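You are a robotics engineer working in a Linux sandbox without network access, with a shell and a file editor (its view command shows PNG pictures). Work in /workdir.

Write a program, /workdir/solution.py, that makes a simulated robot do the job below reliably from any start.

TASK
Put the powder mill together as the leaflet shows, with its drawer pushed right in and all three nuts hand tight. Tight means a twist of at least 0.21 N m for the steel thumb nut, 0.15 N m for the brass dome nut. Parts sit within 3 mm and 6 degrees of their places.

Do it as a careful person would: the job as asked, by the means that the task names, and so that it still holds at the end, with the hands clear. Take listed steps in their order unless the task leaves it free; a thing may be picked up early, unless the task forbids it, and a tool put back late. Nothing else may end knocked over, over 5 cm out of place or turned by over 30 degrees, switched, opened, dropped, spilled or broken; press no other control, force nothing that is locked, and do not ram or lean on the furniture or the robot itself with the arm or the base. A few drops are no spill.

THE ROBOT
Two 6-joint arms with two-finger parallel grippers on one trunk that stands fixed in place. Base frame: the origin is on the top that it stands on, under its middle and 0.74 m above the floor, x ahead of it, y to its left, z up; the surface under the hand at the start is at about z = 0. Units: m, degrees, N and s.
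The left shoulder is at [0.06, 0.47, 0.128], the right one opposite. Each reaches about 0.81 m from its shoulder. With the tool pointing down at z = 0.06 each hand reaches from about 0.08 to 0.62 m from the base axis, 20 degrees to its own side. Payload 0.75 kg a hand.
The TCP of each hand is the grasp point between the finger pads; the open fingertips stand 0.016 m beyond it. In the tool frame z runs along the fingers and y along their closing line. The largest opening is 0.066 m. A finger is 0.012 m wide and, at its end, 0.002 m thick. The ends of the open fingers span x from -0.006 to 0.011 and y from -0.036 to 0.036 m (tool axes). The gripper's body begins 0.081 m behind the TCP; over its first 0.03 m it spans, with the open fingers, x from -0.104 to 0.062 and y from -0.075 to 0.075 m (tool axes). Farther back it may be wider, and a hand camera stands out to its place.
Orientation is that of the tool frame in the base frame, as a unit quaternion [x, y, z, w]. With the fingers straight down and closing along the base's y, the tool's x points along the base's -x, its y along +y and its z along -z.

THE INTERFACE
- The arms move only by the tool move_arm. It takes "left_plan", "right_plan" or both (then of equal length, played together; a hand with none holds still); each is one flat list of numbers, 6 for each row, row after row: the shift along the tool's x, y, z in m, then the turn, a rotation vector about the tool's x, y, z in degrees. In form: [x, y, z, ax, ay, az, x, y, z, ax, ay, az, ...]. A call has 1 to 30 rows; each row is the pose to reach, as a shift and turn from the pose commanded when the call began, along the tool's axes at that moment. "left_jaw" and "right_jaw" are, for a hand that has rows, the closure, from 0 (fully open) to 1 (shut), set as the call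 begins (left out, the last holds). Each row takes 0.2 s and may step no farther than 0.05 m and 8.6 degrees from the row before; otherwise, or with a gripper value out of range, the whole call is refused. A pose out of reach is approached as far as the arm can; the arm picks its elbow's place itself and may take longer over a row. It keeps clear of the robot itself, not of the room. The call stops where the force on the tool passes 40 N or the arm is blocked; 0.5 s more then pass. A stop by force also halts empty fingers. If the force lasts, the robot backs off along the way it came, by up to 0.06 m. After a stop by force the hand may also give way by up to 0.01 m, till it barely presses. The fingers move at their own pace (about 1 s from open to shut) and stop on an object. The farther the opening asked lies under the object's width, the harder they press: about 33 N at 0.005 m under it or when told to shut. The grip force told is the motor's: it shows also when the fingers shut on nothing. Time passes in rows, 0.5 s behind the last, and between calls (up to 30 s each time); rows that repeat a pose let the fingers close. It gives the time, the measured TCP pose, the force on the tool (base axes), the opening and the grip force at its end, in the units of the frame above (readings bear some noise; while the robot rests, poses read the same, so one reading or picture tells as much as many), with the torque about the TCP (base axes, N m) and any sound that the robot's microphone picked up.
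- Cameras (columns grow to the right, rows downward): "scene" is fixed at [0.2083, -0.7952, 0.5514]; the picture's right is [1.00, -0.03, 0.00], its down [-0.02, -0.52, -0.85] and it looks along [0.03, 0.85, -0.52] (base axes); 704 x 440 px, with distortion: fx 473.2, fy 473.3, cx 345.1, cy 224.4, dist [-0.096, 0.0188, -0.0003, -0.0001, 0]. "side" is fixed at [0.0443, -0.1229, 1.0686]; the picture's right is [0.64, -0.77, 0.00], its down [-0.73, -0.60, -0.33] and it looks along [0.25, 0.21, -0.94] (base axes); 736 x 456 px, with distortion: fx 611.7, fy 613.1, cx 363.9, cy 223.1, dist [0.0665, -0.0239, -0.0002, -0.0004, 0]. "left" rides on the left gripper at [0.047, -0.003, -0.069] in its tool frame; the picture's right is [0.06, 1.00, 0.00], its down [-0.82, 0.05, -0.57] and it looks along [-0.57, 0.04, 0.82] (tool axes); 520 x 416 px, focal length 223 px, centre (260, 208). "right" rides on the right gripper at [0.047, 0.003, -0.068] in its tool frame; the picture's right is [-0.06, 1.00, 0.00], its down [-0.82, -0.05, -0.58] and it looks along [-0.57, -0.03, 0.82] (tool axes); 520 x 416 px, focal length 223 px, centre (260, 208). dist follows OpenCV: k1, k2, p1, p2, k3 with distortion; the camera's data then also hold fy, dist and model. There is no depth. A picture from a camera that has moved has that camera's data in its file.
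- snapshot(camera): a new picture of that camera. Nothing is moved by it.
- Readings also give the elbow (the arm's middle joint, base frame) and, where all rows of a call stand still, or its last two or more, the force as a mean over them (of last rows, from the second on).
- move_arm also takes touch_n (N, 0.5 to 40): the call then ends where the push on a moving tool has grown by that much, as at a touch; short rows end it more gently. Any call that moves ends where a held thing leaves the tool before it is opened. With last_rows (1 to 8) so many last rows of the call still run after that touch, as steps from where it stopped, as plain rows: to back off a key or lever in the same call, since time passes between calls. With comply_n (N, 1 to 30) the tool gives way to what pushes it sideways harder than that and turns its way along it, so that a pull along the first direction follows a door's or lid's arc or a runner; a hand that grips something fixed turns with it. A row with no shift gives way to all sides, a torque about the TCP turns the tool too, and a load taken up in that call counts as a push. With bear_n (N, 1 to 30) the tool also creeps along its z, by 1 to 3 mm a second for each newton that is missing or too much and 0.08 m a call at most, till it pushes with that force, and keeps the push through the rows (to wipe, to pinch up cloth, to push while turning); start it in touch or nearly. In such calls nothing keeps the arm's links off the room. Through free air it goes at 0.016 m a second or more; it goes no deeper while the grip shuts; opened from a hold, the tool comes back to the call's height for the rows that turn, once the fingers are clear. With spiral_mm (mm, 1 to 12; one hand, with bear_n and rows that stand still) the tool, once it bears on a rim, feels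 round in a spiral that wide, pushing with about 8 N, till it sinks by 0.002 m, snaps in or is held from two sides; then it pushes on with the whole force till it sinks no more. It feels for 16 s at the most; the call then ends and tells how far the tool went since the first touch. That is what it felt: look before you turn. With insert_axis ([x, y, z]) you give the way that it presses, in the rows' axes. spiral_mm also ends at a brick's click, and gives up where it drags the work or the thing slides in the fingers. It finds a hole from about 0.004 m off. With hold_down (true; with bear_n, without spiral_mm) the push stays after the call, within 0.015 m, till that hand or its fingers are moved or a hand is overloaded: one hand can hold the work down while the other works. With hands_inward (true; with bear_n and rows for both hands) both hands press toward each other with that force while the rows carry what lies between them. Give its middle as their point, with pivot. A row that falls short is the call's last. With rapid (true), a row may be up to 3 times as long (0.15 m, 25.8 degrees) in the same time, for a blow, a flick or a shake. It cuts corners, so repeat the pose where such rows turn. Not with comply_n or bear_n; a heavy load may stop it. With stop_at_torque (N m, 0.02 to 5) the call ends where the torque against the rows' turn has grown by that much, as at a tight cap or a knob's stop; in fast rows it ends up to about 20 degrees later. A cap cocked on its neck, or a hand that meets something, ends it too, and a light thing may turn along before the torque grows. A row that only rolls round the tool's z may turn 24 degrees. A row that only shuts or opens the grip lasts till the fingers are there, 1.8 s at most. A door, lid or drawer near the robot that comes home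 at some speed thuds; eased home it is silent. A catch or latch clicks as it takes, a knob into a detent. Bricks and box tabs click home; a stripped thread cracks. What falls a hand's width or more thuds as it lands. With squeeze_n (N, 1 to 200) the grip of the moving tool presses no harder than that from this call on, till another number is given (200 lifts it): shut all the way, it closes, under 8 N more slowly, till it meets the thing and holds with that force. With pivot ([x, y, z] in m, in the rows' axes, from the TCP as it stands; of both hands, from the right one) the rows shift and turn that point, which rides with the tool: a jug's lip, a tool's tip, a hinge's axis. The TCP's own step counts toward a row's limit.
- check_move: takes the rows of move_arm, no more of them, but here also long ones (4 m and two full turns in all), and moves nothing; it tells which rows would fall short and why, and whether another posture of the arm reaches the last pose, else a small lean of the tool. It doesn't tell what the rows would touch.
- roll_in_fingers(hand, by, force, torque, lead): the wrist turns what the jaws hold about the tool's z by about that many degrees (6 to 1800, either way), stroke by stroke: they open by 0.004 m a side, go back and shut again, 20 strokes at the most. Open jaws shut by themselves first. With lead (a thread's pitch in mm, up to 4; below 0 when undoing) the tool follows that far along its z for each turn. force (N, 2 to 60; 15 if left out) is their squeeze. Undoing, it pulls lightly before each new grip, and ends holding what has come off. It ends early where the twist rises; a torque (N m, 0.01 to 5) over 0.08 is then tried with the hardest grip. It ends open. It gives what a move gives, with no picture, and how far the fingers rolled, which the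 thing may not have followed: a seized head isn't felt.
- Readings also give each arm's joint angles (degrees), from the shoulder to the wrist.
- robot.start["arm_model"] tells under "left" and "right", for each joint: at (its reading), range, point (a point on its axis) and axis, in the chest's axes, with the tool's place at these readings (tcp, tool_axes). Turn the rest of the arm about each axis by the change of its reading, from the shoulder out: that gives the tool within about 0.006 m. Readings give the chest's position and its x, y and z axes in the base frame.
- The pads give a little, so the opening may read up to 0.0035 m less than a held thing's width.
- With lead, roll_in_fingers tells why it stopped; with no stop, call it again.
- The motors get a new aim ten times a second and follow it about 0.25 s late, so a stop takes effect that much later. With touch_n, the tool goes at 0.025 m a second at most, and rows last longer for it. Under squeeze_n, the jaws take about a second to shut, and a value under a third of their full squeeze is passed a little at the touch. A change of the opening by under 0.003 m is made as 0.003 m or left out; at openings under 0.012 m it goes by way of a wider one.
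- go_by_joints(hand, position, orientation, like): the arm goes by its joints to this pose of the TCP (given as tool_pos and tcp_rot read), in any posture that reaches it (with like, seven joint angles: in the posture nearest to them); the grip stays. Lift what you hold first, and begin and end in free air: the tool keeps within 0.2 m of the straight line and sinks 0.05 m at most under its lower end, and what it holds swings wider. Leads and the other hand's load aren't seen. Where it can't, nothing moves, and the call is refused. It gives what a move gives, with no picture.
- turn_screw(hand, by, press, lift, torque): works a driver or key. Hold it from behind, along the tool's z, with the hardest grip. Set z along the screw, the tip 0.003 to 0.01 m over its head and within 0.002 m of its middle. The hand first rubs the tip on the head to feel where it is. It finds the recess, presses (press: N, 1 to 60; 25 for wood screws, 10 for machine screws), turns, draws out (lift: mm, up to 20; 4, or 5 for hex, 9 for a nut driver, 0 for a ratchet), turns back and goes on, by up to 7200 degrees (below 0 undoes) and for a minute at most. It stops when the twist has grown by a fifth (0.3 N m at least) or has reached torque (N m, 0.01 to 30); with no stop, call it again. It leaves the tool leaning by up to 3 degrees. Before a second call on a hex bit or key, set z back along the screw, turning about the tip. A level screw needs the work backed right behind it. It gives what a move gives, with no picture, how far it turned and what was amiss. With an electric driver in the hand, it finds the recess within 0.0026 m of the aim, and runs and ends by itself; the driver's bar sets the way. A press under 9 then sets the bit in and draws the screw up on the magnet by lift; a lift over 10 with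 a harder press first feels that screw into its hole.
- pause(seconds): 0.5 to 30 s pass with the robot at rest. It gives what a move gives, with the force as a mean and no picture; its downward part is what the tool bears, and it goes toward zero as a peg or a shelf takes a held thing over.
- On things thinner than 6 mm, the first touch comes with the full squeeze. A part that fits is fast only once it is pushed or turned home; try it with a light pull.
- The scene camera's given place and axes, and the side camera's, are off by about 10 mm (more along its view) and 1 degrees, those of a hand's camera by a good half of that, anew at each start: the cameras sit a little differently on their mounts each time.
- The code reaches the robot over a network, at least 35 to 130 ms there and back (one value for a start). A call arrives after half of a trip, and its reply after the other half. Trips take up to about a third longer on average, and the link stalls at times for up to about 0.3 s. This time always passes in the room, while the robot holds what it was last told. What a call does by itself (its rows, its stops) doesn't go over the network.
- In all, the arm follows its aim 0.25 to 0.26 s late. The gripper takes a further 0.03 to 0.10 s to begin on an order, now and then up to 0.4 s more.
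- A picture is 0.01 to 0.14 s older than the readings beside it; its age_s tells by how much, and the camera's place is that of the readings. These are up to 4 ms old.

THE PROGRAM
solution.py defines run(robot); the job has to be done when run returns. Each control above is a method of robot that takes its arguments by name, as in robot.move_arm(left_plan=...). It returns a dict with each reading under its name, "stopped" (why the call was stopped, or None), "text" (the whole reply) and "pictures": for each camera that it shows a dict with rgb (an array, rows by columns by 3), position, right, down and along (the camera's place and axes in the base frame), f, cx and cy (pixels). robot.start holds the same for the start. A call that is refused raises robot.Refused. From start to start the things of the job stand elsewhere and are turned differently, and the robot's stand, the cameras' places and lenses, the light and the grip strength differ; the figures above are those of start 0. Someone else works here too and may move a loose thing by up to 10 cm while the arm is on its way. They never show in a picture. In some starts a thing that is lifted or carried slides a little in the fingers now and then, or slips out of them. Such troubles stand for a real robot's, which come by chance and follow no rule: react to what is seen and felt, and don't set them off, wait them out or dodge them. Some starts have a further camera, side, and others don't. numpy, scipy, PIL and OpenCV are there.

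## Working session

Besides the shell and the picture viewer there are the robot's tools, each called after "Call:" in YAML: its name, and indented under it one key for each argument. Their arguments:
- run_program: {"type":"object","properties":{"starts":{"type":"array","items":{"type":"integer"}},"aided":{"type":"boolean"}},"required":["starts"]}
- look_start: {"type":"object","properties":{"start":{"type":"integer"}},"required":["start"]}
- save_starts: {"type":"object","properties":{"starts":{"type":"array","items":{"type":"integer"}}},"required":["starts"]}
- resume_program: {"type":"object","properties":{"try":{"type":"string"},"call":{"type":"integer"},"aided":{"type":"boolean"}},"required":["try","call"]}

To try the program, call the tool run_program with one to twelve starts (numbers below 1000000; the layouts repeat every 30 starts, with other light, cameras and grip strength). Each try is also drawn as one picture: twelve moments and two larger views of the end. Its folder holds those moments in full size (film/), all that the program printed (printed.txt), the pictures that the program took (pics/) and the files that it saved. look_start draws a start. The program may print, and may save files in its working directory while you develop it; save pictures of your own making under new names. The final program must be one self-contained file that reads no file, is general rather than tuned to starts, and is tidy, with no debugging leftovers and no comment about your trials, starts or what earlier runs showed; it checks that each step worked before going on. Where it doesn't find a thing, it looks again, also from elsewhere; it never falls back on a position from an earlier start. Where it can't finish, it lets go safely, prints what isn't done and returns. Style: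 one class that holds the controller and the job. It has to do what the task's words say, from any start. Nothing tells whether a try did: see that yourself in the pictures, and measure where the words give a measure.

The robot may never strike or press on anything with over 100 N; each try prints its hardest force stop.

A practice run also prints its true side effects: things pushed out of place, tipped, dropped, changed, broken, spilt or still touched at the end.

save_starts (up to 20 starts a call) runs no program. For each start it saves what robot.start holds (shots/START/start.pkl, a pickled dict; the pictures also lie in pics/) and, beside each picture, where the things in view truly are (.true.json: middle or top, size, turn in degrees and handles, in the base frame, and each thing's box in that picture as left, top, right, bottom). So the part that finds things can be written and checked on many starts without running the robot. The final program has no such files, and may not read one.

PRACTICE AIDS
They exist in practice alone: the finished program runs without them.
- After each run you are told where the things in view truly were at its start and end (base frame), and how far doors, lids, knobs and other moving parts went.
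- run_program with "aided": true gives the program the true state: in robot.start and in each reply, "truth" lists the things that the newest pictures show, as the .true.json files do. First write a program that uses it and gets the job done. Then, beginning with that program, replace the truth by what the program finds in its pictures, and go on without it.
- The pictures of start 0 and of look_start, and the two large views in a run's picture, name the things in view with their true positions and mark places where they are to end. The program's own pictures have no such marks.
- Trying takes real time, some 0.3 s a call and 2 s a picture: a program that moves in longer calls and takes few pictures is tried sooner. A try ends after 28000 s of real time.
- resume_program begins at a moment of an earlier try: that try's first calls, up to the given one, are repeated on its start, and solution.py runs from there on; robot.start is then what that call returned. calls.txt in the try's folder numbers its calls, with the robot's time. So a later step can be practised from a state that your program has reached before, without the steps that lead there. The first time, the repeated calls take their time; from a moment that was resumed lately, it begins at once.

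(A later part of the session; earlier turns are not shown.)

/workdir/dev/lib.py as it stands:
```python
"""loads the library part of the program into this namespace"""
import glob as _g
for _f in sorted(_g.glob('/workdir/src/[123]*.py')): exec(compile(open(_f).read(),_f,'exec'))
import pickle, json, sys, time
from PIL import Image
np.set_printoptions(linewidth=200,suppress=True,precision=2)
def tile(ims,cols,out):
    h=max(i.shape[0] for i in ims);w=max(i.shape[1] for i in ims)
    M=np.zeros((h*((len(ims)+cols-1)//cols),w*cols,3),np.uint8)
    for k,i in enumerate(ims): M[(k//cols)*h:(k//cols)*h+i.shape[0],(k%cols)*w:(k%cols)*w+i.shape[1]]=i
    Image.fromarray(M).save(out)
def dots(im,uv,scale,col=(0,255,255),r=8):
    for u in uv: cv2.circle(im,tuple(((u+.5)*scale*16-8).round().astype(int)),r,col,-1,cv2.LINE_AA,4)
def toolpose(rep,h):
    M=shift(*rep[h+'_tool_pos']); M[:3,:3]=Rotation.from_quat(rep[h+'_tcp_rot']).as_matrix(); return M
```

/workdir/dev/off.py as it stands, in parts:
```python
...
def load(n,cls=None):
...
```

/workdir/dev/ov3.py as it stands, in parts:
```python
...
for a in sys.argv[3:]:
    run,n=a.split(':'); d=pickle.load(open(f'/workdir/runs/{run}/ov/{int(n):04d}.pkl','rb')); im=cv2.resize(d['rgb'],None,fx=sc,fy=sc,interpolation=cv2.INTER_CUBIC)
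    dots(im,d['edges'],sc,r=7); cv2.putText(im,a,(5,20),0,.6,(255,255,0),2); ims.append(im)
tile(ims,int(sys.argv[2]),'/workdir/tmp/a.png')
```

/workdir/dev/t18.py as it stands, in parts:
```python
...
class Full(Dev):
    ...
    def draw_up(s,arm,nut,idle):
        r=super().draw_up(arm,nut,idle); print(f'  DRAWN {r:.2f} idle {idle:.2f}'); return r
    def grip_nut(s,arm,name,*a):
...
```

Call:
run_program:
  starts: [80,81,82,83,84,85,86,87,88,89,90,91]
  aided: true

```text
start 80: the program ran to its end; ended at 465 s after 364 calls; force stops 0; side effects: mill nut is still touched; picture: runs/037_start80/film.png
truly, at the start (base frame, m): powder drawer middle [0.206, -0.108, 0.017], turned -74.0 degrees; ring burr middle [0.156, -0.04, 0.011], turned 172.0 degrees; burr spindle middle [0.33, 0.022, 0.078], turned -78.0 degrees; brass hopper middle [0.402, -0.069, 0.027], turned 102.0 degrees; green bridge bar middle [0.274, -0.406, 0.006], turned -155.0 degrees; cream spacer collar middle [0.192, -0.286, 0.009], turned 120.0 degrees; red crank middle [0.444, -0.277, 0.022], turned -107.0 degrees; steel thumb nut middle [0.402, -0.404, 0.007], turned -46.0 degrees; steel thumb nut middle [0.512, -0.423, 0.007], turned 135.0 degrees; brass dome nut middle [0.569, -0.476, 0.011], turned 159.0 degrees; mould leaflet middle [0.434, 0.489, 0.133], turned -78.0 degrees; pale mould half middle [0.223, 0.266, 0.023], turned 17.0 degrees; dark mould half middle [0.15, 0.608, 0.023], turned 8.0 degrees; piercing pin middle [0.191, 0.714, 0.042], turned -78.0 degrees; red spring clip middle [0.28, 0.186, 0.016], turned -83.0 degrees; mill leaflet middle [0.614, -0.156, 0.133], turned -79.0 degrees
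truly, at the end (base frame, m): powder drawer middle [0.331, -0.258, 0.025], turned -78.0 degrees; ring burr middle [0.348, -0.255, 0.073], turned -130.0 degrees; burr spindle middle [0.348, -0.254, 0.12], turned -104.0 degrees; brass hopper middle [0.348, -0.255, 0.097], turned 105.0 degrees; green bridge bar middle [0.348, -0.254, 0.136], turned 102.0 degrees; cream spacer collar middle [0.223, 0.003, 0.009], turned 162.0 degrees; red crank middle [0.444, -0.277, 0.022], turned -107.0 degrees; steel thumb nut middle [0.359, -0.306, 0.157], turned 42.0 degrees; steel thumb nut middle [0.337, -0.204, 0.149], turned -138.0 degrees; brass dome nut middle [0.569, -0.476, 0.011], turned 159.0 degrees; mould leaflet middle [0.434, 0.489, 0.133], turned -78.0 degrees; mill leaflet middle [0.614, -0.156, 0.133], turned -79.0 degrees; dark mould half middle [0.15, 0.608, 0.023], turned 8.0 degrees; pale mould half middle [0.223, 0.266, 0.023], turned 17.0 degrees; piercing pin middle [0.191, 0.714, 0.042], turned -78.0 degrees; piercing pin middle [0.153, 0.706, 0.042], turned -78.0 degrees
crashed TypeError: unsupported format string passed to list.__format__
calls 364 steps 10 wall 683 cpu 54 {'go_by_joints': (4, 3), 'snapshot': (91, 53), 'move_arm': (269, 430)}

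start 81: the program ran to its end; ended at 624 s after 342 calls; force stops 0; side effects: none; picture: runs/037_start81/film.png
truly, at the start (base frame, m): powder drawer middle [0.224, 0.119, 0.017], turned 39.0 degrees; ring burr middle [0.533, 0.253, 0.011], turned -45.0 degrees; burr spindle middle [0.397, 0.258, 0.078], turned -92.0 degrees; brass hopper middle [0.458, -0.029, 0.027], turned 80.0 degrees; green bridge bar middle [0.361, -0.342, 0.006], turned -131.0 degrees; cream spacer collar middle [0.105, -0.022, 0.009], turned -106.0 degrees; red crank middle [0.148, -0.26, 0.022], turned 39.0 degrees; steel thumb nut middle [0.417, -0.125, 0.007], turned -12.0 degrees; steel thumb nut middle [0.292, -0.149, 0.007], turned -90.0 degrees; brass dome nut middle [0.458, -0.199, 0.011], turned 114.0 degrees; mill leaflet middle [0.629, -0.021, 0.133], turned -93.0 degrees
truly, at the end (base frame, m): powder drawer middle [0.328, -0.013, 0.025], turned -92.0 degrees; ring burr middle [0.346, -0.016, 0.073], turned -33.0 degrees; burr spindle middle [0.345, -0.015, 0.12], turned -122.0 degrees; brass hopper middle [0.505, -0.056, 0.027], turned 66.0 degrees; green bridge bar middle [0.361, -0.342, 0.006], turned -131.0 degrees; cream spacer collar middle [0.105, -0.022, 0.009], turned -106.0 degrees; red crank middle [0.148, -0.26, 0.022], turned 39.0 degrees; steel thumb nut middle [0.417, -0.125, 0.007], turned -12.0 degrees; steel thumb nut middle [0.292, -0.149, 0.007], turned -90.0 degrees; brass dome nut middle [0.458, -0.199, 0.011], turned 114.0 degrees; mill leaflet middle [0.63, -0.021, 0.133], turned -93.0 degrees; red spring clip middle [0.294, 0.432, 0.016], turned -85.0 degrees; pale mould half middle [0.353, 0.52, 0.023], turned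 3.0 degrees; red spring clip middle [0.389, 0.428, 0.016], turned -97.0 degrees
#180 put in the hopper: the hopper slipped out of the fingers
#212 put in the hopper: the hopper is not where it was
#243 put in the hopper: the hopper is not where it was
#273 put in the hopper: the hopper is not where it was
#304 put in the hopper: the hopper is not where it was
#338 put in the hopper: the fingers missed the hopper
calls 342 steps 6 wall 841 cpu 202 {'go_by_joints': (14, 8), 'snapshot': (114, 69), 'move_arm': (214, 409)}

start 82: the program ran to its end; ended at 512 s after 407 calls; force stops 0; side effects: mill nut is still touched; picture: runs/037_start82/film.png
truly, at the start (base frame, m): powder drawer middle [0.257, 0.174, 0.017], turned -154.0 degrees; ring burr middle [0.117, 0.027, 0.011], turned -3.0 degrees; burr spindle middle [0.338, 0.267, 0.078], turned -88.0 degrees; brass hopper middle [0.184, 0.337, 0.027], turned -125.0 degrees; green bridge bar middle [0.088, -0.102, 0.006], turned 0.0 degrees; cream spacer collar middle [0.47, -0.29, 0.009], turned 122.0 degrees; red crank middle [0.199, -0.368, 0.022], turned 45.0 degrees; steel thumb nut middle [0.215, -0.117, 0.007], turned 19.0 degrees; steel thumb nut middle [0.37, -0.231, 0.007], turned 179.0 degrees; brass dome nut middle [0.558, -0.301, 0.011], turned -130.0 degrees; mill leaflet middle [0.511, 0.049, 0.133], turned -98.0 degrees
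truly, at the end (base frame, m): powder drawer middle [0.289, -0.009, 0.025], turned -89.0 degrees; ring burr middle [0.306, -0.01, 0.073], turned -29.0 degrees; burr spindle middle [0.306, -0.009, 0.12], turned -119.0 degrees; brass hopper middle [0.307, -0.01, 0.097], turned 47.0 degrees; green bridge bar middle [0.306, -0.008, 0.136], turned -88.0 degrees; cream spacer collar middle [0.47, -0.29, 0.009], turned 122.0 degrees; red crank middle [0.199, -0.368, 0.022], turned 45.0 degrees; steel thumb nut middle [0.304, 0.043, 0.149], turned -6.0 degrees; steel thumb nut middle [0.308, -0.061, 0.157], turned -89.0 degrees; brass dome nut middle [0.558, -0.301, 0.011], turned -130.0 degrees; mill leaflet middle [0.511, 0.049, 0.133], turned -98.0 degrees; red spring clip middle [0.318, 0.437, 0.016], turned -93.0 degrees; red spring clip middle [0.223, 0.434, 0.016], turned -81.0 degrees
crashed TypeError: unsupported format string passed to list.__format__
calls 407 steps 10 wall 743 cpu 55 {'go_by_joints': (4, 4), 'snapshot': (98, 54), 'move_arm': (305, 487)}

start 83: the program ran to its end; ended at 228 s after 153 calls; force stops 1, the hardest at 40 N; side effects: none; picture: runs/037_start83/film.png
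truly, at the start (base frame, m): powder drawer middle [0.151, 0.01, 0.017], turned 17.0 degrees; ring burr middle [0.089, 0.194, 0.011], turned 95.0 degrees; burr spindle middle [0.357, 0.227, 0.078], turned -93.0 degrees; brass hopper middle [0.366, 0.122, 0.027], turned -94.0 degrees; green bridge bar middle [0.386, -0.013, 0.006], turned 100.0 degrees; cream spacer collar middle [0.143, -0.118, 0.009], turned -45.0 degrees; red crank middle [0.42, -0.305, 0.022], turned -70.0 degrees; steel thumb nut middle [0.285, -0.246, 0.007], turned -20.0 degrees; steel thumb nut middle [0.264, -0.358, 0.007], turned 147.0 degrees; brass dome nut middle [0.256, -0.43, 0.011], turned 60.0 degrees; mill leaflet middle [0.582, -0.059, 0.133], turned -93.0 degrees; red spring clip middle [0.255, 0.402, 0.016], turned -86.0 degrees; red spring clip middle [0.35, 0.397, 0.016], turned -98.0 degrees
truly, at the end (base frame, m): powder drawer middle [0.287, -0.045, 0.025], turned -93.0 degrees; ring burr middle [0.089, 0.194, 0.011], turned 95.0 degrees; burr spindle middle [0.357, 0.227, 0.078], turned -93.0 degrees; brass hopper middle [0.366, 0.122, 0.027], turned -94.0 degrees; green bridge bar middle [0.386, -0.013, 0.006], turned 100.0 degrees; cream spacer collar middle [0.143, -0.118, 0.009], turned -45.0 degrees; red crank middle [0.42, -0.305, 0.022], turned -70.0 degrees; steel thumb nut middle [0.285, -0.246, 0.007], turned -20.0 degrees; steel thumb nut middle [0.264, -0.358, 0.007], turned 147.0 degrees; brass dome nut middle [0.256, -0.43, 0.011], turned 60.0 degrees; pale mould half middle [0.315, 0.489, 0.023], turned 2.0 degrees; red spring clip middle [0.255, 0.402, 0.016], turned -86.0 degrees; red spring clip middle [0.35, 0.397, 0.016], turned -98.0 degrees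; mould leaflet middle [0.576, 0.652, 0.133], turned -93.0 degrees
#92 push the drawer in: the left arm fell short: stopped in row 7 (left hand): the force on the tool passed its limit at 40 N (
calls 153 steps 3 wall 427 cpu 64 {'go_by_joints': (22, 43), 'snapshot': (42, 25), 'move_arm': (89, 147)}

start 84: the program ran to its end; ended at 660 s after 547 calls; force stops 0; side effects: mill nut is still touched; picture: runs/037_start84/film.png
truly, at the start (base frame, m): powder drawer middle [0.237, -0.034, 0.017], turned -14.0 degrees; ring burr middle [0.13, -0.054, 0.011], turned 171.0 degrees; burr spindle middle [0.322, 0.115, 0.078], turned -80.0 degrees; brass hopper middle [0.435, 0.193, 0.027], turned -114.0 degrees; green bridge bar middle [0.34, -0.483, 0.006], turned 16.0 degrees; cream spacer collar middle [0.182, -0.183, 0.009], turned -131.0 degrees; red crank middle [0.446, -0.365, 0.022], turned 122.0 degrees; steel thumb nut middle [0.438, -0.181, 0.007], turned 39.0 degrees; steel thumb nut middle [0.371, -0.349, 0.007], turned 103.0 degrees; brass dome nut middle [0.39, -0.527, 0.011], turned 119.0 degrees; mould leaflet middle [0.444, 0.577, 0.133], turned -80.0 degrees; pale mould half middle [0.224, 0.362, 0.023], turned 15.0 degrees; red spring clip middle [0.278, 0.28, 0.016], turned -85.0 degrees; red spring clip middle [0.185, 0.264, 0.016], turned -73.0 degrees; mill leaflet middle [0.603, -0.116, 0.133], turned -80.0 degrees; dark mould half middle [0.165, 0.708, 0.023], turned 6.0 degrees
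truly, at the end (base frame, m): powder drawer middle [0.311, -0.165, 0.025], turned -80.0 degrees; ring burr middle [0.328, -0.163, 0.073], turned 47.0 degrees; burr spindle middle [0.328, -0.163, 0.12], turned -170.0 degrees; brass hopper middle [0.328, -0.163, 0.097], turned -130.0 degrees; green bridge bar middle [0.328, -0.163, 0.136], turned 99.0 degrees; cream spacer collar middle [0.179, -0.317, 0.009], turned -117.0 degrees; red crank middle [0.446, -0.365, 0.022], turned 122.0 degrees; steel thumb nut middle [0.337, -0.214, 0.157], turned -98.0 degrees; steel thumb nut middle [0.32, -0.112, 0.149], turned 170.0 degrees; brass dome nut middle [0.39, -0.527, 0.011], turned 119.0 degrees; mould leaflet middle [0.444, 0.577, 0.133], turned -80.0 degrees; mill leaflet middle [0.603, -0.116, 0.133], turned -80.0 degrees; pale mould half middle [0.224, 0.362, 0.023], turned 15.0 degrees; red spring clip middle [0.278, 0.28, 0.016], turned -85.0 degrees; red spring clip middle [0.185, 0.264, 0.016], turned -73.0 degrees; dark mould half middle [0.165, 0.708, 0.023], turned 6.0 degrees
#423 put in the thumb nut 2: the thumb nut 2 does not go down
crashed TypeError: unsupported format string passed to list.__format__
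calls 547 steps 10 wall 947 cpu 81 {'go_by_joints': (6, 5), 'snapshot': (156, 85), 'move_arm': (385, 625)}

start 85: the program ran to its end; ended at 550 s after 405 calls; force stops 0; side effects: mill nut is still touched; picture: runs/037_start85/film.png
truly, at the start (base frame, m): powder drawer middle [0.207, 0.06, 0.017], turned -85.0 degrees; ring burr middle [0.314, 0.347, 0.011], turned -80.0 degrees; burr spindle middle [0.363, 0.235, 0.078], turned -91.0 degrees; brass hopper middle [0.428, 0.001, 0.027], turned 65.0 degrees; green bridge bar middle [0.415, -0.256, 0.006], turned 97.0 degrees; cream spacer collar middle [0.381, -0.426, 0.009], turned -77.0 degrees; red crank middle [0.126, -0.117, 0.022], turned -38.0 degrees; steel thumb nut middle [0.245, -0.156, 0.007], turned 9.0 degrees; steel thumb nut middle [0.423, -0.117, 0.007], turned 72.0 degrees; brass dome nut middle [0.267, -0.368, 0.011], turned -26.0 degrees; mill leaflet middle [0.605, -0.035, 0.133], turned -91.0 degrees; red spring clip middle [0.256, 0.407, 0.016], turned -84.0 degrees; red spring clip middle [0.351, 0.405, 0.016], turned -96.0 degrees
truly, at the end (base frame, m): powder drawer middle [0.302, -0.038, 0.025], turned -91.0 degrees; ring burr middle [0.32, -0.04, 0.073], turned 72.0 degrees; burr spindle middle [0.32, -0.039, 0.12], turned -1.0 degrees; brass hopper middle [0.319, -0.04, 0.097], turned 29.0 degrees; green bridge bar middle [0.32, -0.038, 0.136], turned 89.0 degrees; cream spacer collar middle [0.381, -0.426, 0.009], turned -77.0 degrees; red crank middle [0.126, -0.117, 0.022], turned -38.0 degrees; steel thumb nut middle [0.32, 0.013, 0.149], turned 19.0 degrees; steel thumb nut middle [0.319, -0.091, 0.157], turned 175.0 degrees; brass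 dome nut middle [0.267, -0.368, 0.011], turned -26.0 degrees; mill leaflet middle [0.605, -0.035, 0.133], turned -91.0 degrees; red spring clip middle [0.351, 0.405, 0.016], turned -96.0 degrees; red spring clip middle [0.256, 0.407, 0.016], turned -84.0 degrees
crashed TypeError: unsupported format string passed to list.__format__
calls 405 steps 10 wall 764 cpu 57 {'go_by_joints': (4, 4), 'snapshot': (94, 59), 'move_arm': (307, 490)}

start 86: the program ran to its end; ended at 502 s after 390 calls; force stops 0; side effects: mill nut is still touched; picture: runs/037_start86/film.png
truly, at the start (base frame, m): powder drawer middle [0.153, -0.115, 0.017], turned 99.0 degrees; ring burr middle [0.436, 0.081, 0.011], turned 139.0 degrees; burr spindle middle [0.341, 0.112, 0.078], turned -81.0 degrees; brass hopper middle [0.281, -0.028, 0.027], turned 72.0 degrees; green bridge bar middle [0.184, -0.314, 0.006], turned 65.0 degrees; cream spacer collar middle [0.375, -0.382, 0.009], turned 1.0 degrees; red crank middle [0.474, -0.147, 0.022], turned -55.0 degrees; steel thumb nut middle [0.268, -0.264, 0.007], turned 149.0 degrees; steel thumb nut middle [0.283, -0.35, 0.007], turned -117.0 degrees; brass dome nut middle [0.488, -0.514, 0.011], turned -108.0 degrees; mould leaflet middle [0.466, 0.573, 0.133], turned -81.0 degrees; pale mould half middle [0.245, 0.359, 0.023], turned 14.0 degrees; red spring clip middle [0.298, 0.277, 0.016], turned -86.0 degrees; red spring clip middle [0.204, 0.261, 0.016], turned -74.0 degrees; dark mould half middle [0.187, 0.705, 0.023], turned 5.0 degrees; piercing pin middle [0.232, 0.808, 0.042], turned -81.0 degrees
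truly, at the end (base frame, m): powder drawer middle [0.329, -0.168, 0.025], turned -81.0 degrees; ring burr middle [0.347, -0.166, 0.073], turned 87.0 degrees; burr spindle middle [0.346, -0.166, 0.12], turned -170.0 degrees; brass hopper middle [0.347, -0.166, 0.097], turned -93.0 degrees; green bridge bar middle [0.347, -0.165, 0.136], turned 99.0 degrees; cream spacer collar middle [0.375, -0.382, 0.009], turned 1.0 degrees; red crank middle [0.474, -0.147, 0.022], turned -55.0 degrees; steel thumb nut middle [0.338, -0.115, 0.149], turned -21.0 degrees; steel thumb nut middle [0.355, -0.217, 0.157], turned -137.0 degrees; brass dome nut middle [0.488, -0.514, 0.011], turned -108.0 degrees; mould leaflet middle [0.466, 0.573, 0.133], turned -81.0 degrees; pale mould half middle [0.245, 0.359, 0.023], turned 14.0 degrees; mill leaflet middle [0.626, -0.116, 0.133], turned -80.0 degrees; red spring clip middle [0.298, 0.277, 0.016], turned -86.0 degrees; red spring clip middle [0.204, 0.261, 0.016], turned -74.0 degrees; dark mould half middle [0.187, 0.705, 0.023], turned 5.0 degrees
crashed TypeError: unsupported format string passed to list.__format__
calls 390 steps 10 wall 727 cpu 58 {'go_by_joints': (4, 4), 'snapshot': (96, 56), 'move_arm': (290, 462)}

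start 87: the program ran to its end; ended at 682 s after 591 calls; force stops 0; side effects: mill nut is still touched; picture: runs/037_start87/film.png
truly, at the start (base frame, m): powder drawer middle [0.197, 0.171, 0.017], turned -84.0 degrees; ring burr middle [0.208, -0.048, 0.011], turned 20.0 degrees; burr spindle middle [0.384, 0.288, 0.078], turned -90.0 degrees; brass hopper middle [0.438, 0.089, 0.027], turned -127.0 degrees; green bridge bar middle [0.378, -0.321, 0.006], turned 21.0 degrees; cream spacer collar middle [0.217, -0.308, 0.009], turned -132.0 degrees; red crank middle [0.394, -0.137, 0.022], turned -178.0 degrees; steel thumb nut middle [0.223, 0.033, 0.007], turned 101.0 degrees; steel thumb nut middle [0.188, -0.196, 0.007], turned -46.0 degrees; brass dome nut middle [0.483, -0.201, 0.011], turned 8.0 degrees; mill leaflet middle [0.624, 0.041, 0.133], turned -89.0 degrees; red spring clip middle [0.275, 0.458, 0.016], turned -83.0 degrees
truly, at the end (base frame, m): powder drawer middle [0.325, 0.014, 0.025], turned -91.0 degrees; ring burr middle [0.342, 0.013, 0.073], turned -12.0 degrees; burr spindle middle [0.342, 0.013, 0.12], turned -120.0 degrees; brass hopper middle [0.343, 0.012, 0.097], turned -163.0 degrees; green bridge bar middle [0.343, 0.014, 0.136], turned -90.0 degrees; cream spacer collar middle [0.217, -0.308, 0.009], turned -132.0 degrees; red crank middle [0.394, -0.137, 0.022], turned -178.0 degrees; steel thumb nut middle [0.342, 0.065, 0.149], turned 31.0 degrees; steel thumb nut middle [0.342, -0.039, 0.157], turned -151.0 degrees; brass dome nut middle [0.483, -0.201, 0.011], turned 8.0 degrees; mill leaflet middle [0.624, 0.041, 0.133], turned -89.0 degrees; red spring clip middle [0.37, 0.458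, 0.016], turned -95.0 degrees; red spring clip middle [0.275, 0.458, 0.016], turned -83.0 degrees
#91 start the drawer: the drawer is not where it was
#463 put in the thumb nut 2: the thumb nut 2 does not go down
crashed TypeError: unsupported format string passed to list.__format__
calls 591 steps 10 wall 986 cpu 111 {'go_by_joints': (8, 8), 'snapshot': (202, 118), 'move_arm': (381, 586)}

start 88: the program ran to its end; ended at 625 s after 432 calls; force stops 0; side effects: mill nut is still touched; picture: runs/037_start88/film.png
truly, at the start (base frame, m): powder drawer middle [0.202, 0.163, 0.017], turned -176.0 degrees; ring burr middle [0.216, 0.28, 0.011], turned 5.0 degrees; burr spindle middle [0.384, 0.255, 0.078], turned -100.0 degrees; brass hopper middle [0.353, 0.16, 0.027], turned -177.0 degrees; green bridge bar middle [0.094, -0.22, 0.006], turned 100.0 degrees; cream spacer collar middle [0.232, -0.364, 0.009], turned -15.0 degrees; red crank middle [0.328, -0.158, 0.022], turned -94.0 degrees; steel thumb nut middle [0.121, -0.019, 0.007], turned -101.0 degrees; steel thumb nut middle [0.256, -0.189, 0.007], turned 32.0 degrees; brass dome nut middle [0.148, -0.371, 0.011], turned -140.0 degrees; mill leaflet middle [0.507, -0.072, 0.133], turned -101.0 degrees; red spring clip middle [0.306, 0.442, 0.016], turned -93.0 degrees; red spring clip middle [0.4, 0.425, 0.016], turned -105.0 degrees
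truly, at the end (base frame, m): powder drawer middle [0.278, -0.004, 0.025], turned -100.0 degrees; ring burr middle [0.295, -0.009, 0.073], turned -5.0 degrees; burr spindle middle [0.295, -0.009, 0.12], turned -131.0 degrees; brass hopper middle [0.295, -0.01, 0.097], turned -79.0 degrees; green bridge bar middle [0.294, -0.008, 0.136], turned 80.0 degrees; cream spacer collar middle [0.232, -0.364, 0.009], turned -15.0 degrees; red crank middle [0.328, -0.158, 0.022], turned -94.0 degrees; steel thumb nut middle [0.304, 0.043, 0.149], turned -28.0 degrees; steel thumb nut middle [0.285, -0.06, 0.157], turned 82.0 degrees; brass dome nut middle [0.148, -0.371, 0.011], turned -140.0 degrees; mill leaflet middle [0.507, -0.072, 0.133], turned -101.0 degrees; red spring clip middle [0.4, 0.425, 0.016], turned -105.0 degrees; red spring clip middle [0.306, 0.442, 0.016], turned -93.0 degrees
#56 start the drawer: the drawer is not where it was
crashed TypeError: unsupported format string passed to list.__format__
calls 432 steps 10 wall 834 cpu 80 {'go_by_joints': (6, 5), 'snapshot': (105, 62), 'move_arm': (321, 538)}

start 89: the program ran to its end; ended at 581 s after 438 calls; force stops 0; side effects: mill nut is still touched; picture: runs/037_start89/film.png
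truly, at the start (base frame, m): powder drawer middle [0.114, -0.094, 0.017], turned -121.0 degrees; ring burr middle [0.209, -0.26, 0.011], turned 38.0 degrees; burr spindle middle [0.316, 0.106, 0.078], turned -78.0 degrees; brass hopper middle [0.338, 0.013, 0.027], turned 154.0 degrees; green bridge bar middle [0.273, -0.432, 0.006], turned -37.0 degrees; cream spacer collar middle [0.412, -0.178, 0.009], turned 119.0 degrees; red crank middle [0.452, -0.52, 0.022], turned 108.0 degrees; steel thumb nut middle [0.414, -0.299, 0.007], turned 89.0 degrees; steel thumb nut middle [0.316, -0.327, 0.007], turned -58.0 degrees; brass dome nut middle [0.476, -0.374, 0.011], turned -150.0 degrees; mould leaflet middle [0.417, 0.574, 0.133], turned -78.0 degrees; pale mould half middle [0.207, 0.349, 0.023], turned 17.0 degrees; red spring clip middle [0.265, 0.269, 0.016], turned -83.0 degrees; mill leaflet middle [0.585, -0.127, 0.133], turned -82.0 degrees; red spring clip middle [0.172, 0.249, 0.016], turned -71.0 degrees; dark mould half middle [0.131, 0.691, 0.023], turned 8.0 degrees
truly, at the end (base frame, m): powder drawer middle [0.319, -0.174, 0.025], turned -78.0 degrees; ring burr middle [0.336, -0.17, 0.073], turned 27.0 degrees; burr spindle middle [0.336, -0.17, 0.12], turned 162.0 degrees; brass hopper middle [0.336, -0.17, 0.097], turned 140.0 degrees; green bridge bar middle [0.337, -0.171, 0.136], turned -78.0 degrees; cream spacer collar middle [0.412, -0.178, 0.009], turned 119.0 degrees; red crank middle [0.452, -0.52, 0.022], turned 108.0 degrees; steel thumb nut middle [0.347, -0.222, 0.157], turned 161.0 degrees; steel thumb nut middle [0.325, -0.12, 0.149], turned 95.0 degrees; brass dome nut middle [0.476, -0.374, 0.011], turned -150.0 degrees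; mould leaflet middle [0.417, 0.574, 0.133], turned -78.0 degrees; mill leaflet middle [0.585, -0.127, 0.133], turned -82.0 degrees; pale mould half middle [0.207, 0.349, 0.023], turned 17.0 degrees; red spring clip middle [0.265, 0.269, 0.016], turned -83.0 degrees; red spring clip middle [0.172, 0.249, 0.016], turned -71.0 degrees; dark mould half middle [0.131, 0.691, 0.023], turned 8.0 degrees
#32 start the drawer: the ring burr is not where it was
#151 put in the spindle: the spindle slipped out of the fingers
crashed TypeError: unsupported format string passed to list.__format__
calls 438 steps 10 wall 831 cpu 107 {'go_by_joints': (8, 6), 'snapshot': (126, 70), 'move_arm': (304, 485)}

start 90: the program ran to its end; ended at 727 s after 646 calls; force stops 0; side effects: mill nut is still touched; picture: runs/037_start90/film.png
truly, at the start (base frame, m): powder drawer middle [0.162, 0.164, 0.017], turned -67.0 degrees; ring burr middle [0.215, 0.397, 0.011], turned -87.0 degrees; burr spindle middle [0.369, 0.305, 0.078], turned -87.0 degrees; brass hopper middle [0.49, 0.28, 0.027], turned 84.0 degrees; green bridge bar middle [0.398, -0.161, 0.006], turned -102.0 degrees; cream spacer collar middle [0.322, -0.353, 0.009], turned -107.0 degrees; red crank middle [0.315, 0.138, 0.022], turned -165.0 degrees; steel thumb nut middle [0.305, -0.085, 0.007], turned 132.0 degrees; steel thumb nut middle [0.228, -0.226, 0.007], turned -22.0 degrees; brass dome nut middle [0.351, -0.272, 0.011], turned 101.0 degrees; mill leaflet middle [0.573, -0.001, 0.133], turned -89.0 degrees; red spring clip middle [0.345, 0.474, 0.016], turned -92.0 degrees; red spring clip middle [0.25, 0.469, 0.016], turned -80.0 degrees
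truly, at the end (base frame, m): powder drawer middle [0.326, 0.026, 0.025], turned -86.0 degrees; ring burr middle [0.343, 0.027, 0.073], turned -103.0 degrees; burr spindle middle [0.343, 0.028, 0.12], turned -124.0 degrees; brass hopper middle [0.343, 0.027, 0.097], turned -177.0 degrees; green bridge bar middle [0.343, 0.028, 0.136], turned -87.0 degrees; cream spacer collar middle [0.322, -0.353, 0.009], turned -107.0 degrees; red crank middle [0.315, 0.138, 0.022], turned -165.0 degrees; steel thumb nut middle [0.346, -0.024, 0.157], turned -88.0 degrees; steel thumb nut middle [0.34, 0.08, 0.149], turned 82.0 degrees; brass dome nut middle [0.351, -0.272, 0.011], turned 101.0 degrees; mill leaflet middle [0.573, -0.001, 0.133], turned -89.0 degrees; red spring clip middle [0.345, 0.474, 0.016], turned -92.0 degrees; red spring clip middle [0.25, 0.469, 0.016], turned -80.0 degrees
#448 put in the thumb nut 1: the thumb nut 1 does not go down
#499 put in the thumb nut 1: the thumb nut 1 slipped out of the fingers
crashed TypeError: unsupported format string passed to list.__format__
calls 646 steps 10 wall 1062 cpu 91 {'go_by_joints': (8, 8), 'snapshot': (169, 90), 'move_arm': (469, 726)}

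start 91: the program ran to its end; ended at 601 s after 444 calls; force stops 0; side effects: mill nut is still touched; picture: runs/037_start91/film.png
truly, at the start (base frame, m): powder drawer middle [0.23, 0.203, 0.017], turned -166.0 degrees; ring burr middle [0.147, 0.329, 0.011], turned -178.0 degrees; burr spindle middle [0.391, 0.265, 0.078], turned -94.0 degrees; brass hopper middle [0.403, 0.132, 0.027], turned -104.0 degrees; green bridge bar middle [0.408, -0.153, 0.006], turned 67.0 degrees; cream spacer collar middle [0.44, -0.301, 0.009], turned -155.0 degrees; red crank middle [0.157, 0.042, 0.022], turned -139.0 degrees; steel thumb nut middle [0.164, -0.071, 0.007], turned 82.0 degrees; steel thumb nut middle [0.248, -0.172, 0.007], turned -59.0 degrees; brass dome nut middle [0.472, -0.151, 0.011], turned -82.0 degrees; red spring clip middle [0.293, 0.442, 0.016], turned -87.0 degrees; red spring clip middle [0.388, 0.436, 0.016], turned -99.0 degrees; mill leaflet middle [0.61, -0.105, 0.133], turned -94.0 degrees; pale mould half middle [0.355, 0.528, 0.023], turned 1.0 degrees
truly, at the end (base frame, m): powder drawer middle [0.315, -0.006, 0.025], turned -93.0 degrees; ring burr middle [0.333, -0.007, 0.073], turned 178.0 degrees; burr spindle middle [0.333, -0.007, 0.12], turned -124.0 degrees; brass hopper middle [0.333, -0.008, 0.097], turned -15.0 degrees; green bridge bar middle [0.333, -0.007, 0.136], turned 86.0 degrees; cream spacer collar middle [0.44, -0.301, 0.009], turned -155.0 degrees; red crank middle [0.136, 0.12, 0.022], turned -154.0 degrees; steel thumb nut middle [0.329, -0.058, 0.157], turned 68.0 degrees; steel thumb nut middle [0.336, 0.046, 0.149], turned -154.0 degrees; brass dome nut middle [0.472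, -0.151, 0.011], turned -82.0 degrees; mill leaflet middle [0.61, -0.105, 0.133], turned -94.0 degrees; red spring clip middle [0.388, 0.436, 0.016], turned -99.0 degrees; red spring clip middle [0.293, 0.442, 0.016], turned -87.0 degrees
#31 start the drawer: the crank is not where it was
#249 put in the bridge bar: the bridge bar slipped out of the fingers
crashed TypeError: unsupported format string passed to list.__format__
calls 444 steps 10 wall 827 cpu 109 {'go_by_joints': (8, 5), 'snapshot': (114, 60), 'move_arm': (322, 493)}
```

```bash
cd /workdir/dev; sed -i "s/DRAWN {r:.2f}/DRAWN {np.round(r,2)}/" t12.py t17.py t18.py; cd ../runs; sed -n '/===== push the drawer/,$p' 037_start83/log.txt | grep -v 'fit mill' | cut -c1-330 | head -32; tail -5 037_start83/log.txt | cut -c1-250
```

```text
===== push the drawer in # 62
 take drawer left pinch [-59.    0.   18.8] cost 1.5+2.6+3.9
  #65 fit drawer True a=[0.68] d=[-1.  -0.2  0.1 -0.   0.  -0. ]
    settle 1 err [-0.9  0.1 -0.8] rot 0.3 elbow 75
  #67 fit drawer True a=[0.61 0.61] d=[ 0.1  0.   0.1 -0.  -0.   0. ]
    settle 2 err [-0.3  0.4 -2.1] rot 0.3 elbow 76
  taken w 0.0165 true [-67.   -0.4   8. ] y-0 t0 est [-68.6   0.4   7.7] y-0 t0.0
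  #71 fit drawer True a=[0.68] d=[-2.   0.   0.2 -3.   0.6  0.9]
     load true [-67.   -0.4   8. ] y-0 t0 est [-70.8   0.4   8. ] y1 t3.0 w 0.0165
  press left 2.7 F [-11.1, 20.8, 4.9] off [-2.7 -1.   0.2 -0.   0.6  0.3]
  #92 move_arm {'stopped': 'stopped in row 7 (left hand): the force on the tool passed its limit at 40 N (the readings are from after the stop); the commanded pose is now the measured one'}
!! #92 push the drawer in: the left arm fell short: stopped in row 7 (left hand): the force on the tool passed its limit at 40 N (the readings are from after the stop); the commanded pose is now the measured one
push the drawer in: the left arm fell short: stopped in row 7 (left hand): the force on the tool passed its limit at 40 N (the readings are from after the stop); the commanded pose is now the measured one
  #96 fit drawer True a=[0.46 0.45 0.45] d=[-0.3 -0.1  0.1  0.2  0.2 -0.1]
     load true [-7.9 -1.3  8. ] y-0 t1 est [-12.7  -0.1   8.6] y0 t2.5 w 0.0165
push the drawer in: the left arm has no free way
  #100 fit drawer True a=[0.47 0.47 0.46] d=[-0.4 -0.1  0.7  0.  -0.6 -0.1]
     load true [-9.   0.5  8. ] y-1 t1 est [-14.1   1.6   8.8] y-0 t3.1 w 0.0165
push the drawer in: the left arm has no free way
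  #104 fit drawer True a=[0.46 0.45 0.47] d=[-0.4  0.1 -0.7 -0.  -0.2  0. ]
     load true [-9.   0.5  8. ] y-1 t1 est [-15.5   1.8   8.4] y-0 t4.0 w 0.0166
push the drawer in: the left arm has no free way
  #108 fit drawer True a=[0.38 0.41 0.42] d=[-0.3  0.2 -0.5 -0.2 -0.8  0.1]
     load true [-10.    0.4   8. ] y-1 t1 est [-17.    1.6   9.8] y-0 t4.2 w 0.0164
push the drawer in: the left arm has no free way
  #112 fit drawer True a=[0.41 0.44 0.45] d=[ 0.3  0.   0.1 -0.3 -1.1  0. ]
     load true [-10.   -0.6   8. ] y-1 t1 est [-17.    1.8  10.3] y-0 t3.8 w 0.0164
push the drawer in: the left arm has no free way
===== let go # 112
  #116 fit drawer True a=[0.42 0.46 0.44] d=[ 0.1  0.1  0.   0.1 -0.4  0. ]
     load true [-10.   -0.6   8. ] y-1 t1 est [-17.4   1.7   9.8] y-0 t4.1 w 0.0164
let go: the left arm has no free way
  let go drawer w 0.0
let go: the drawer slipped out of the fingers
 located ring burr[ 91. 195.] hopper[368. 121.] bridge bar[387. -14.] thumb nut 1[ 262. -359.] thumb nut 2[ 283. -247.] collar[ 142. -117.] crank[ 406. -271.] dome nut[ 253. -431.] missing ['drawer']
Not done: push the drawer in; put in the ring burr; put in the spindle; put in the hopper; put in the bridge bar; put in the thumb nut 1; put in the thumb nut 2; tighten the thumb nut 1; tighten the thumb nut 2; put in the collar; put in the crank; p
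!! calls 153 steps 3 wall 427 cpu 64 {'go_by_joints': (22, 43), 'snapshot': (42, 25), 'move_arm': (89, 147)}
```

```bash
cd /workdir/runs; sed -n '/===== put in the thumb nut 2/,/does not go down/p' 037_start84/log.txt | grep -E 'press|take|load' | cut -c1-140 | head -24; echo;  sed -n '/===== put in the thumb nut 2/,/does not go down/p' 037_start87/log.txt | grep -E -A2 'press' | grep -E 'press|load' | cut -c1-140 | head -10
```

```text
 take thumb nut 2 right pinch [0. 0. 7.] cost 1.0+3.2+2.7
  taken w 0.0265 true [102.7 -37.6   0. ] y30 t0 est [105.6 -37.2   0. ] y170 t0.0
     load true [103.6 -37.8  32. ] y31 t1 est [105.9 -37.3  31.9] y170 t0.3 w 0.0265
     load true [ -2.4 -51.6 166. ] y-110 t0 est [  5.2 -49.5 163.8] y30 t3.2 w 0.0265
     load true [ -6.8 -53.9 162. ] y-110 t4 est [ -0.4 -51.9 159.8] y30 t0.2 w 0.0265
  press left 6.0 F [10.4, 6.8, 10.1] off [ 0.1 -1.3  6.  -0.2 -1.   0. ]
     load true [ -6. -55. 158.] y-109 t2 est [  0.5 -53.1 154.9] y30 t1.3 w 0.0265
     load true [ -7.2 -55.8 161. ] y-109 t3 est [ -1.5 -54.1 158.1] y30 t1.0 w 0.0265
     load true [ -5.8 -54.  161. ] y-109 t3 est [  0.3 -52.5 158.5] y30 t1.6 w 0.0265
  press left 5.4 F [-9.8, -8.0, 6.5] off [-0.6  0.3  5.4 -0.1 -0.7  0.2]
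     load true [ -6.8 -53.9 158. ] y-108 t1 est [ -0.2 -51.6 154.4] y30 t3.4 w 0.0264
     load true [ -8.2 -55.7 161. ] y-108 t1 est [ -0.9 -53.7 157.1] y30 t3.9 w 0.0264
     load true [ -4.7 -53.2 160. ] y-108 t5 est [  1.2 -51.7 157.8] y30 t0.2 w 0.0264
  press left 5.3 F [-8.3, -7.0, 7.1] off [ 0.  -0.6  5.3  0.1  0.7 -0.1]
     load true [ -4.7 -53.2 157. ] y-108 t6 est [  1.5 -51.8 154.2] y30 t0.8 w 0.0264
     load true [ -6. -55. 160.] y-108 t6 est [  0.4 -53.1 157.5] y30 t0.9 w 0.0264
     load true [ -8.  -54.7 160. ] y-108 t6 est [ -1.3 -52.9 157.5] y30 t1.2 w 0.0264
  press left 4.9 F [-9.0, -6.9, 5.7] off [ 0.  -0.2  4.9 -0.1 -0.4 -0.2]
     load true [ -8.  -54.7 157. ] y-108 t4 est [ -1.  -52.6 153.9] y30 t1.3 w 0.0264
     load true [ -8.2 -55.7 163. ] y-108 t3 est [ -1.3 -53.9 158.6] y30 t2.4 w 0.0264
     load true [ -6.8 -53.9 161. ] y-108 t6 est [ -0.4 -51.  158.1] y30 t0.1 w 0.0264
  press left 4.8 F [-11.1, -9.3, 7.4] off [-0.4 -0.1  4.8 -0.2  0.9  0.2]
     load true [ -6.6 -52.9 157. ] y-107 t7 est [ -0.3 -50.9 153.7] y30 t0.8 w 0.0264
     load true [ -6.8 -53.9 162. ] y-107 t7 est [ -0.8 -52.1 157.9] y30 t0.8 w 0.0264

  press left 4.9 F [18.2, 29.7, 12.2] off [ 1.1  0.   4.9 -0.1 -1.2  0.1]
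     load true [ -3. -53. 156.] y-46 t1 est [  0.8 -50.8 154.3] y60 t2.6 w 0.0263
  press left 4.2 F [4.1, 8.6, 15.7] off [-0.8  0.4  4.2  0.3  0.5 -0.1]
     load true [ -4. -55. 156.] y-46 t6 est [ -0.9 -53.3 156.3] y60 t6.9 w 0.0266
  press left 7.5 F [-16.0, -27.0, -10.6] off [-2.1  0.2  7.5  0.  -3.4 -0.2]
     load true [ -4. -53. 157.] y-46 t2 est [ -0.6 -52.6 156.5] y60 t3.3 w 0.0263
  press left 10.5 F [-16.0, -25.7, -9.2] off [ 0.3  0.8 10.5  0.  -4.1 -0.2]
     load true [ -4. -54. 159.] y-46 t2 est [ -1.2 -52.4 159.4] y60 t4.1 w 0.0263
  press left 10.4 F [-16.0, -25.7, -9.2] off [-1.7 -0.2 10.4 -0.  -4.1 -0.2]
     load true [ -4. -54. 159.] y-46 t2 est [ -1.4 -52.4 159.4] y60 t4.1 w 0.0263
```

```bash
cd /workdir/runs; for s in 84 87; do sed -n '/===== put in the thumb nut 2/,/press left/p' 037_start$s/log.txt | cut -c1-140 | head -22 | tail -16; done; sed -n '/===== put in the thumb nut 1/,/press left/p' 037_start90/log.txt | cut -c1-140 | tail -12
```

```text
===== put in the thumb nut 2 # 283
 take thumb nut 2 right pinch [0. 0. 7.] cost 1.0+3.2+2.7
  #285 fit thumb nut 2 True a=[0.75] d=[ 0.  -0.8  0.  -0.   0.   0. ]
    settle 1 err [ 1.   0.1 -0.2] rot 0.4 elbow 64
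  #287 fit thumb nut 2 True a=[0.6  0.61] d=[-0.1 -0.1  0.1 -0.   0.   0. ]
    settle 1 err [ 0.  -1.1  0. ] rot 0.3 elbow 66
  taken w 0.0265 true [102.7 -37.6   0. ] y30 t0 est [105.6 -37.2   0. ] y170 t0.0
  #291 fit thumb nut 2 True a=[0.45 0.48 0.53] d=[ 0.5 -0.1  0.3 -0.2 -0.1  0. ]
     load true [103.6 -37.8  32. ] y31 t1 est [105.9 -37.3  31.9] y170 t0.3 w 0.0265
  #294 fit thumb nut 2 True a=[0.48 0.64 0.71] d=[ 4.7  0.  -3.2 -0.2 -3.2 -0. ]
     load true [ -2.4 -51.6 166. ] y-110 t0 est [  5.2 -49.5 163.8] y30 t3.2 w 0.0265
    settle 1 err [-0.4  0.  -1. ] rot 0.3 elbow 108
  #296 fit thumb nut 2 True a=[0.52 0.55 0.58] d=[ 0.1 -0.  -0.1 -0.1 -0.1  0. ]
     load true [ -6.8 -53.9 162. ] y-110 t4 est [ -0.4 -51.9 159.8] y30 t0.2 w 0.0265
  press left 6.0 F [10.4, 6.8, 10.1] off [ 0.1 -1.3  6.  -0.2 -1.   0. ]
===== put in the thumb nut 2 # 368
 take thumb nut 2 right pinch [0. 0. 7.] cost 0.0+0.8+2.3
  #371 fit thumb nut 2 True a=[0.71] d=[-0.1 -0.5  0.3  0.   0.1 -0. ]
    settle 1 err [ 0.1 -0.6  0. ] rot 0.4 elbow 126
  #373 fit thumb nut 2 True a=[0.69] d=[-0.   0.4  0.1  0.   0.  -0. ]
    settle 1 err [-0.9 -0.2 -1.1] rot 0.4 elbow 128
  taken w 0.0263 true [-157. -209.    0.] y-45 t1 est [-153.2 -210.2    0. ] y61 t0.0
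  #377 fit thumb nut 2 True a=[0.73] d=[ 2.  -0.1 -1.3 -0.1 -3.5 -0. ]
     load true [-156. -209.   30.] y-46 t1 est [-151.9 -208.7   28.1] y61 t3.3 w 0.0263
  #379 fit thumb nut 2 True a=[0.62 0.6  0.6 ] d=[ 0.6 -0.  -0.6 -0.2 -0.8  0. ]
     load true [ -2. -55. 169.] y-46 t3 est [  1.4 -53.  167.4] y60 t1.0 w 0.0263
    settle 3 err [-0.3  0.5  0.6] rot 0.4 elbow 40
  #383 fit thumb nut 2 True a=[0.64 0.64 0.64] d=[ 0.1 -0.  -0.3 -0.   0.2  0. ]
     load true [ -3. -53. 163.] y-46 t4 est [  0.1 -51.4 161.3] y60 t0.3 w 0.0263
  press left 4.9 F [18.2, 29.7, 12.2] off [ 1.1  0.   4.9 -0.1 -1.2  0.1]
  #257 fit thumb nut 1 True a=[0.9] d=[ 0.1 -0.   0.2  0.  -0.  -0. ]
    settle 1 err [ 0.2 -0.5 -0.3] rot 0.3 elbow 115
  taken w 0.0265 true [ -44.3 -110.1    0. ] y129 t0 est [ -44.3 -111.1    0. ] y-93 t0.0
  #261 fit thumb nut 1 True a=[0.85] d=[-1.2 -0.2  0.8 -0.6  0.6 -0. ]
     load true [ -45.3 -111.1   30. ] y129 t0 est [ -44.9 -110.5   30.6] y-93 t0.9 w 0.0265
  #263 fit mill True a=[0.53] d=[-0.3 -2.  -2.  -0.3  0.2 -0.1]
  #263 fit thumb nut 1 True a=[0.74] d=[-0.1  0.   0.1 -0.1  0.3  0. ]
     load true [ -2.8  49.9 169. ] y132 t1 est [ -2.6  51.  171.9] y-90 t0.6 w 0.0265
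    settle 3 err [ 0.1 -0.2 -1.3] rot 1.0 elbow 53
  #267 fit thumb nut 1 True a=[0.89] d=[ 0.1 -0.   0.1 -0.  -0.7 -0. ]
     load true [  0.2  50.8 156. ] y132 t1 est [  0.2  51.7 160. ] y-90 t0.8 w 0.0265
  press left 3.9 F [-11.8, -18.1, 0.8] off [-0.4 -0.2  3.9 -0.2 -0.8  0.4]
```

```bash
cd /workdir/dev; cat > ov4.py <<'EOF'
"""ov4.py scale x0,y0,x1,y1 run:n ... : crops, plain over marked"""
import sys,pickle,numpy as np,cv2
from lib import tile,dots
A=[];B=[]; sc=float(sys.argv[1]); x0,y0,x1,y1=map(int,sys.argv[2].split(','))
for a in sys.argv[3:]:
    run,n=a.split(':'); d=pickle.load(open(f'/workdir/runs/{run}/ov/{int(n):04d}.pkl','rb')); im=cv2.resize(d['rgb'][y0:y1,x0:x1],None,fx=sc,fy=sc,interpolation=cv2.INTER_CUBIC); im=(255*(im/255)**.75).astype(np.uint8); A.append(im.copy())
    dots(im,d['edges']-[x0,y0],sc,r=9); cv2.putText(im,a,(5,20),0,.6,(255,255,0),2); B.append(im)
tile(A+B,len(A),'/workdir/tmp/a.png')
EOF
python ov4.py 2.2 175,110,325,290 037_start84:291 037_start84:294 037_start84:296 037_start87:383 037_start90:267
```

```text
(no output)
```

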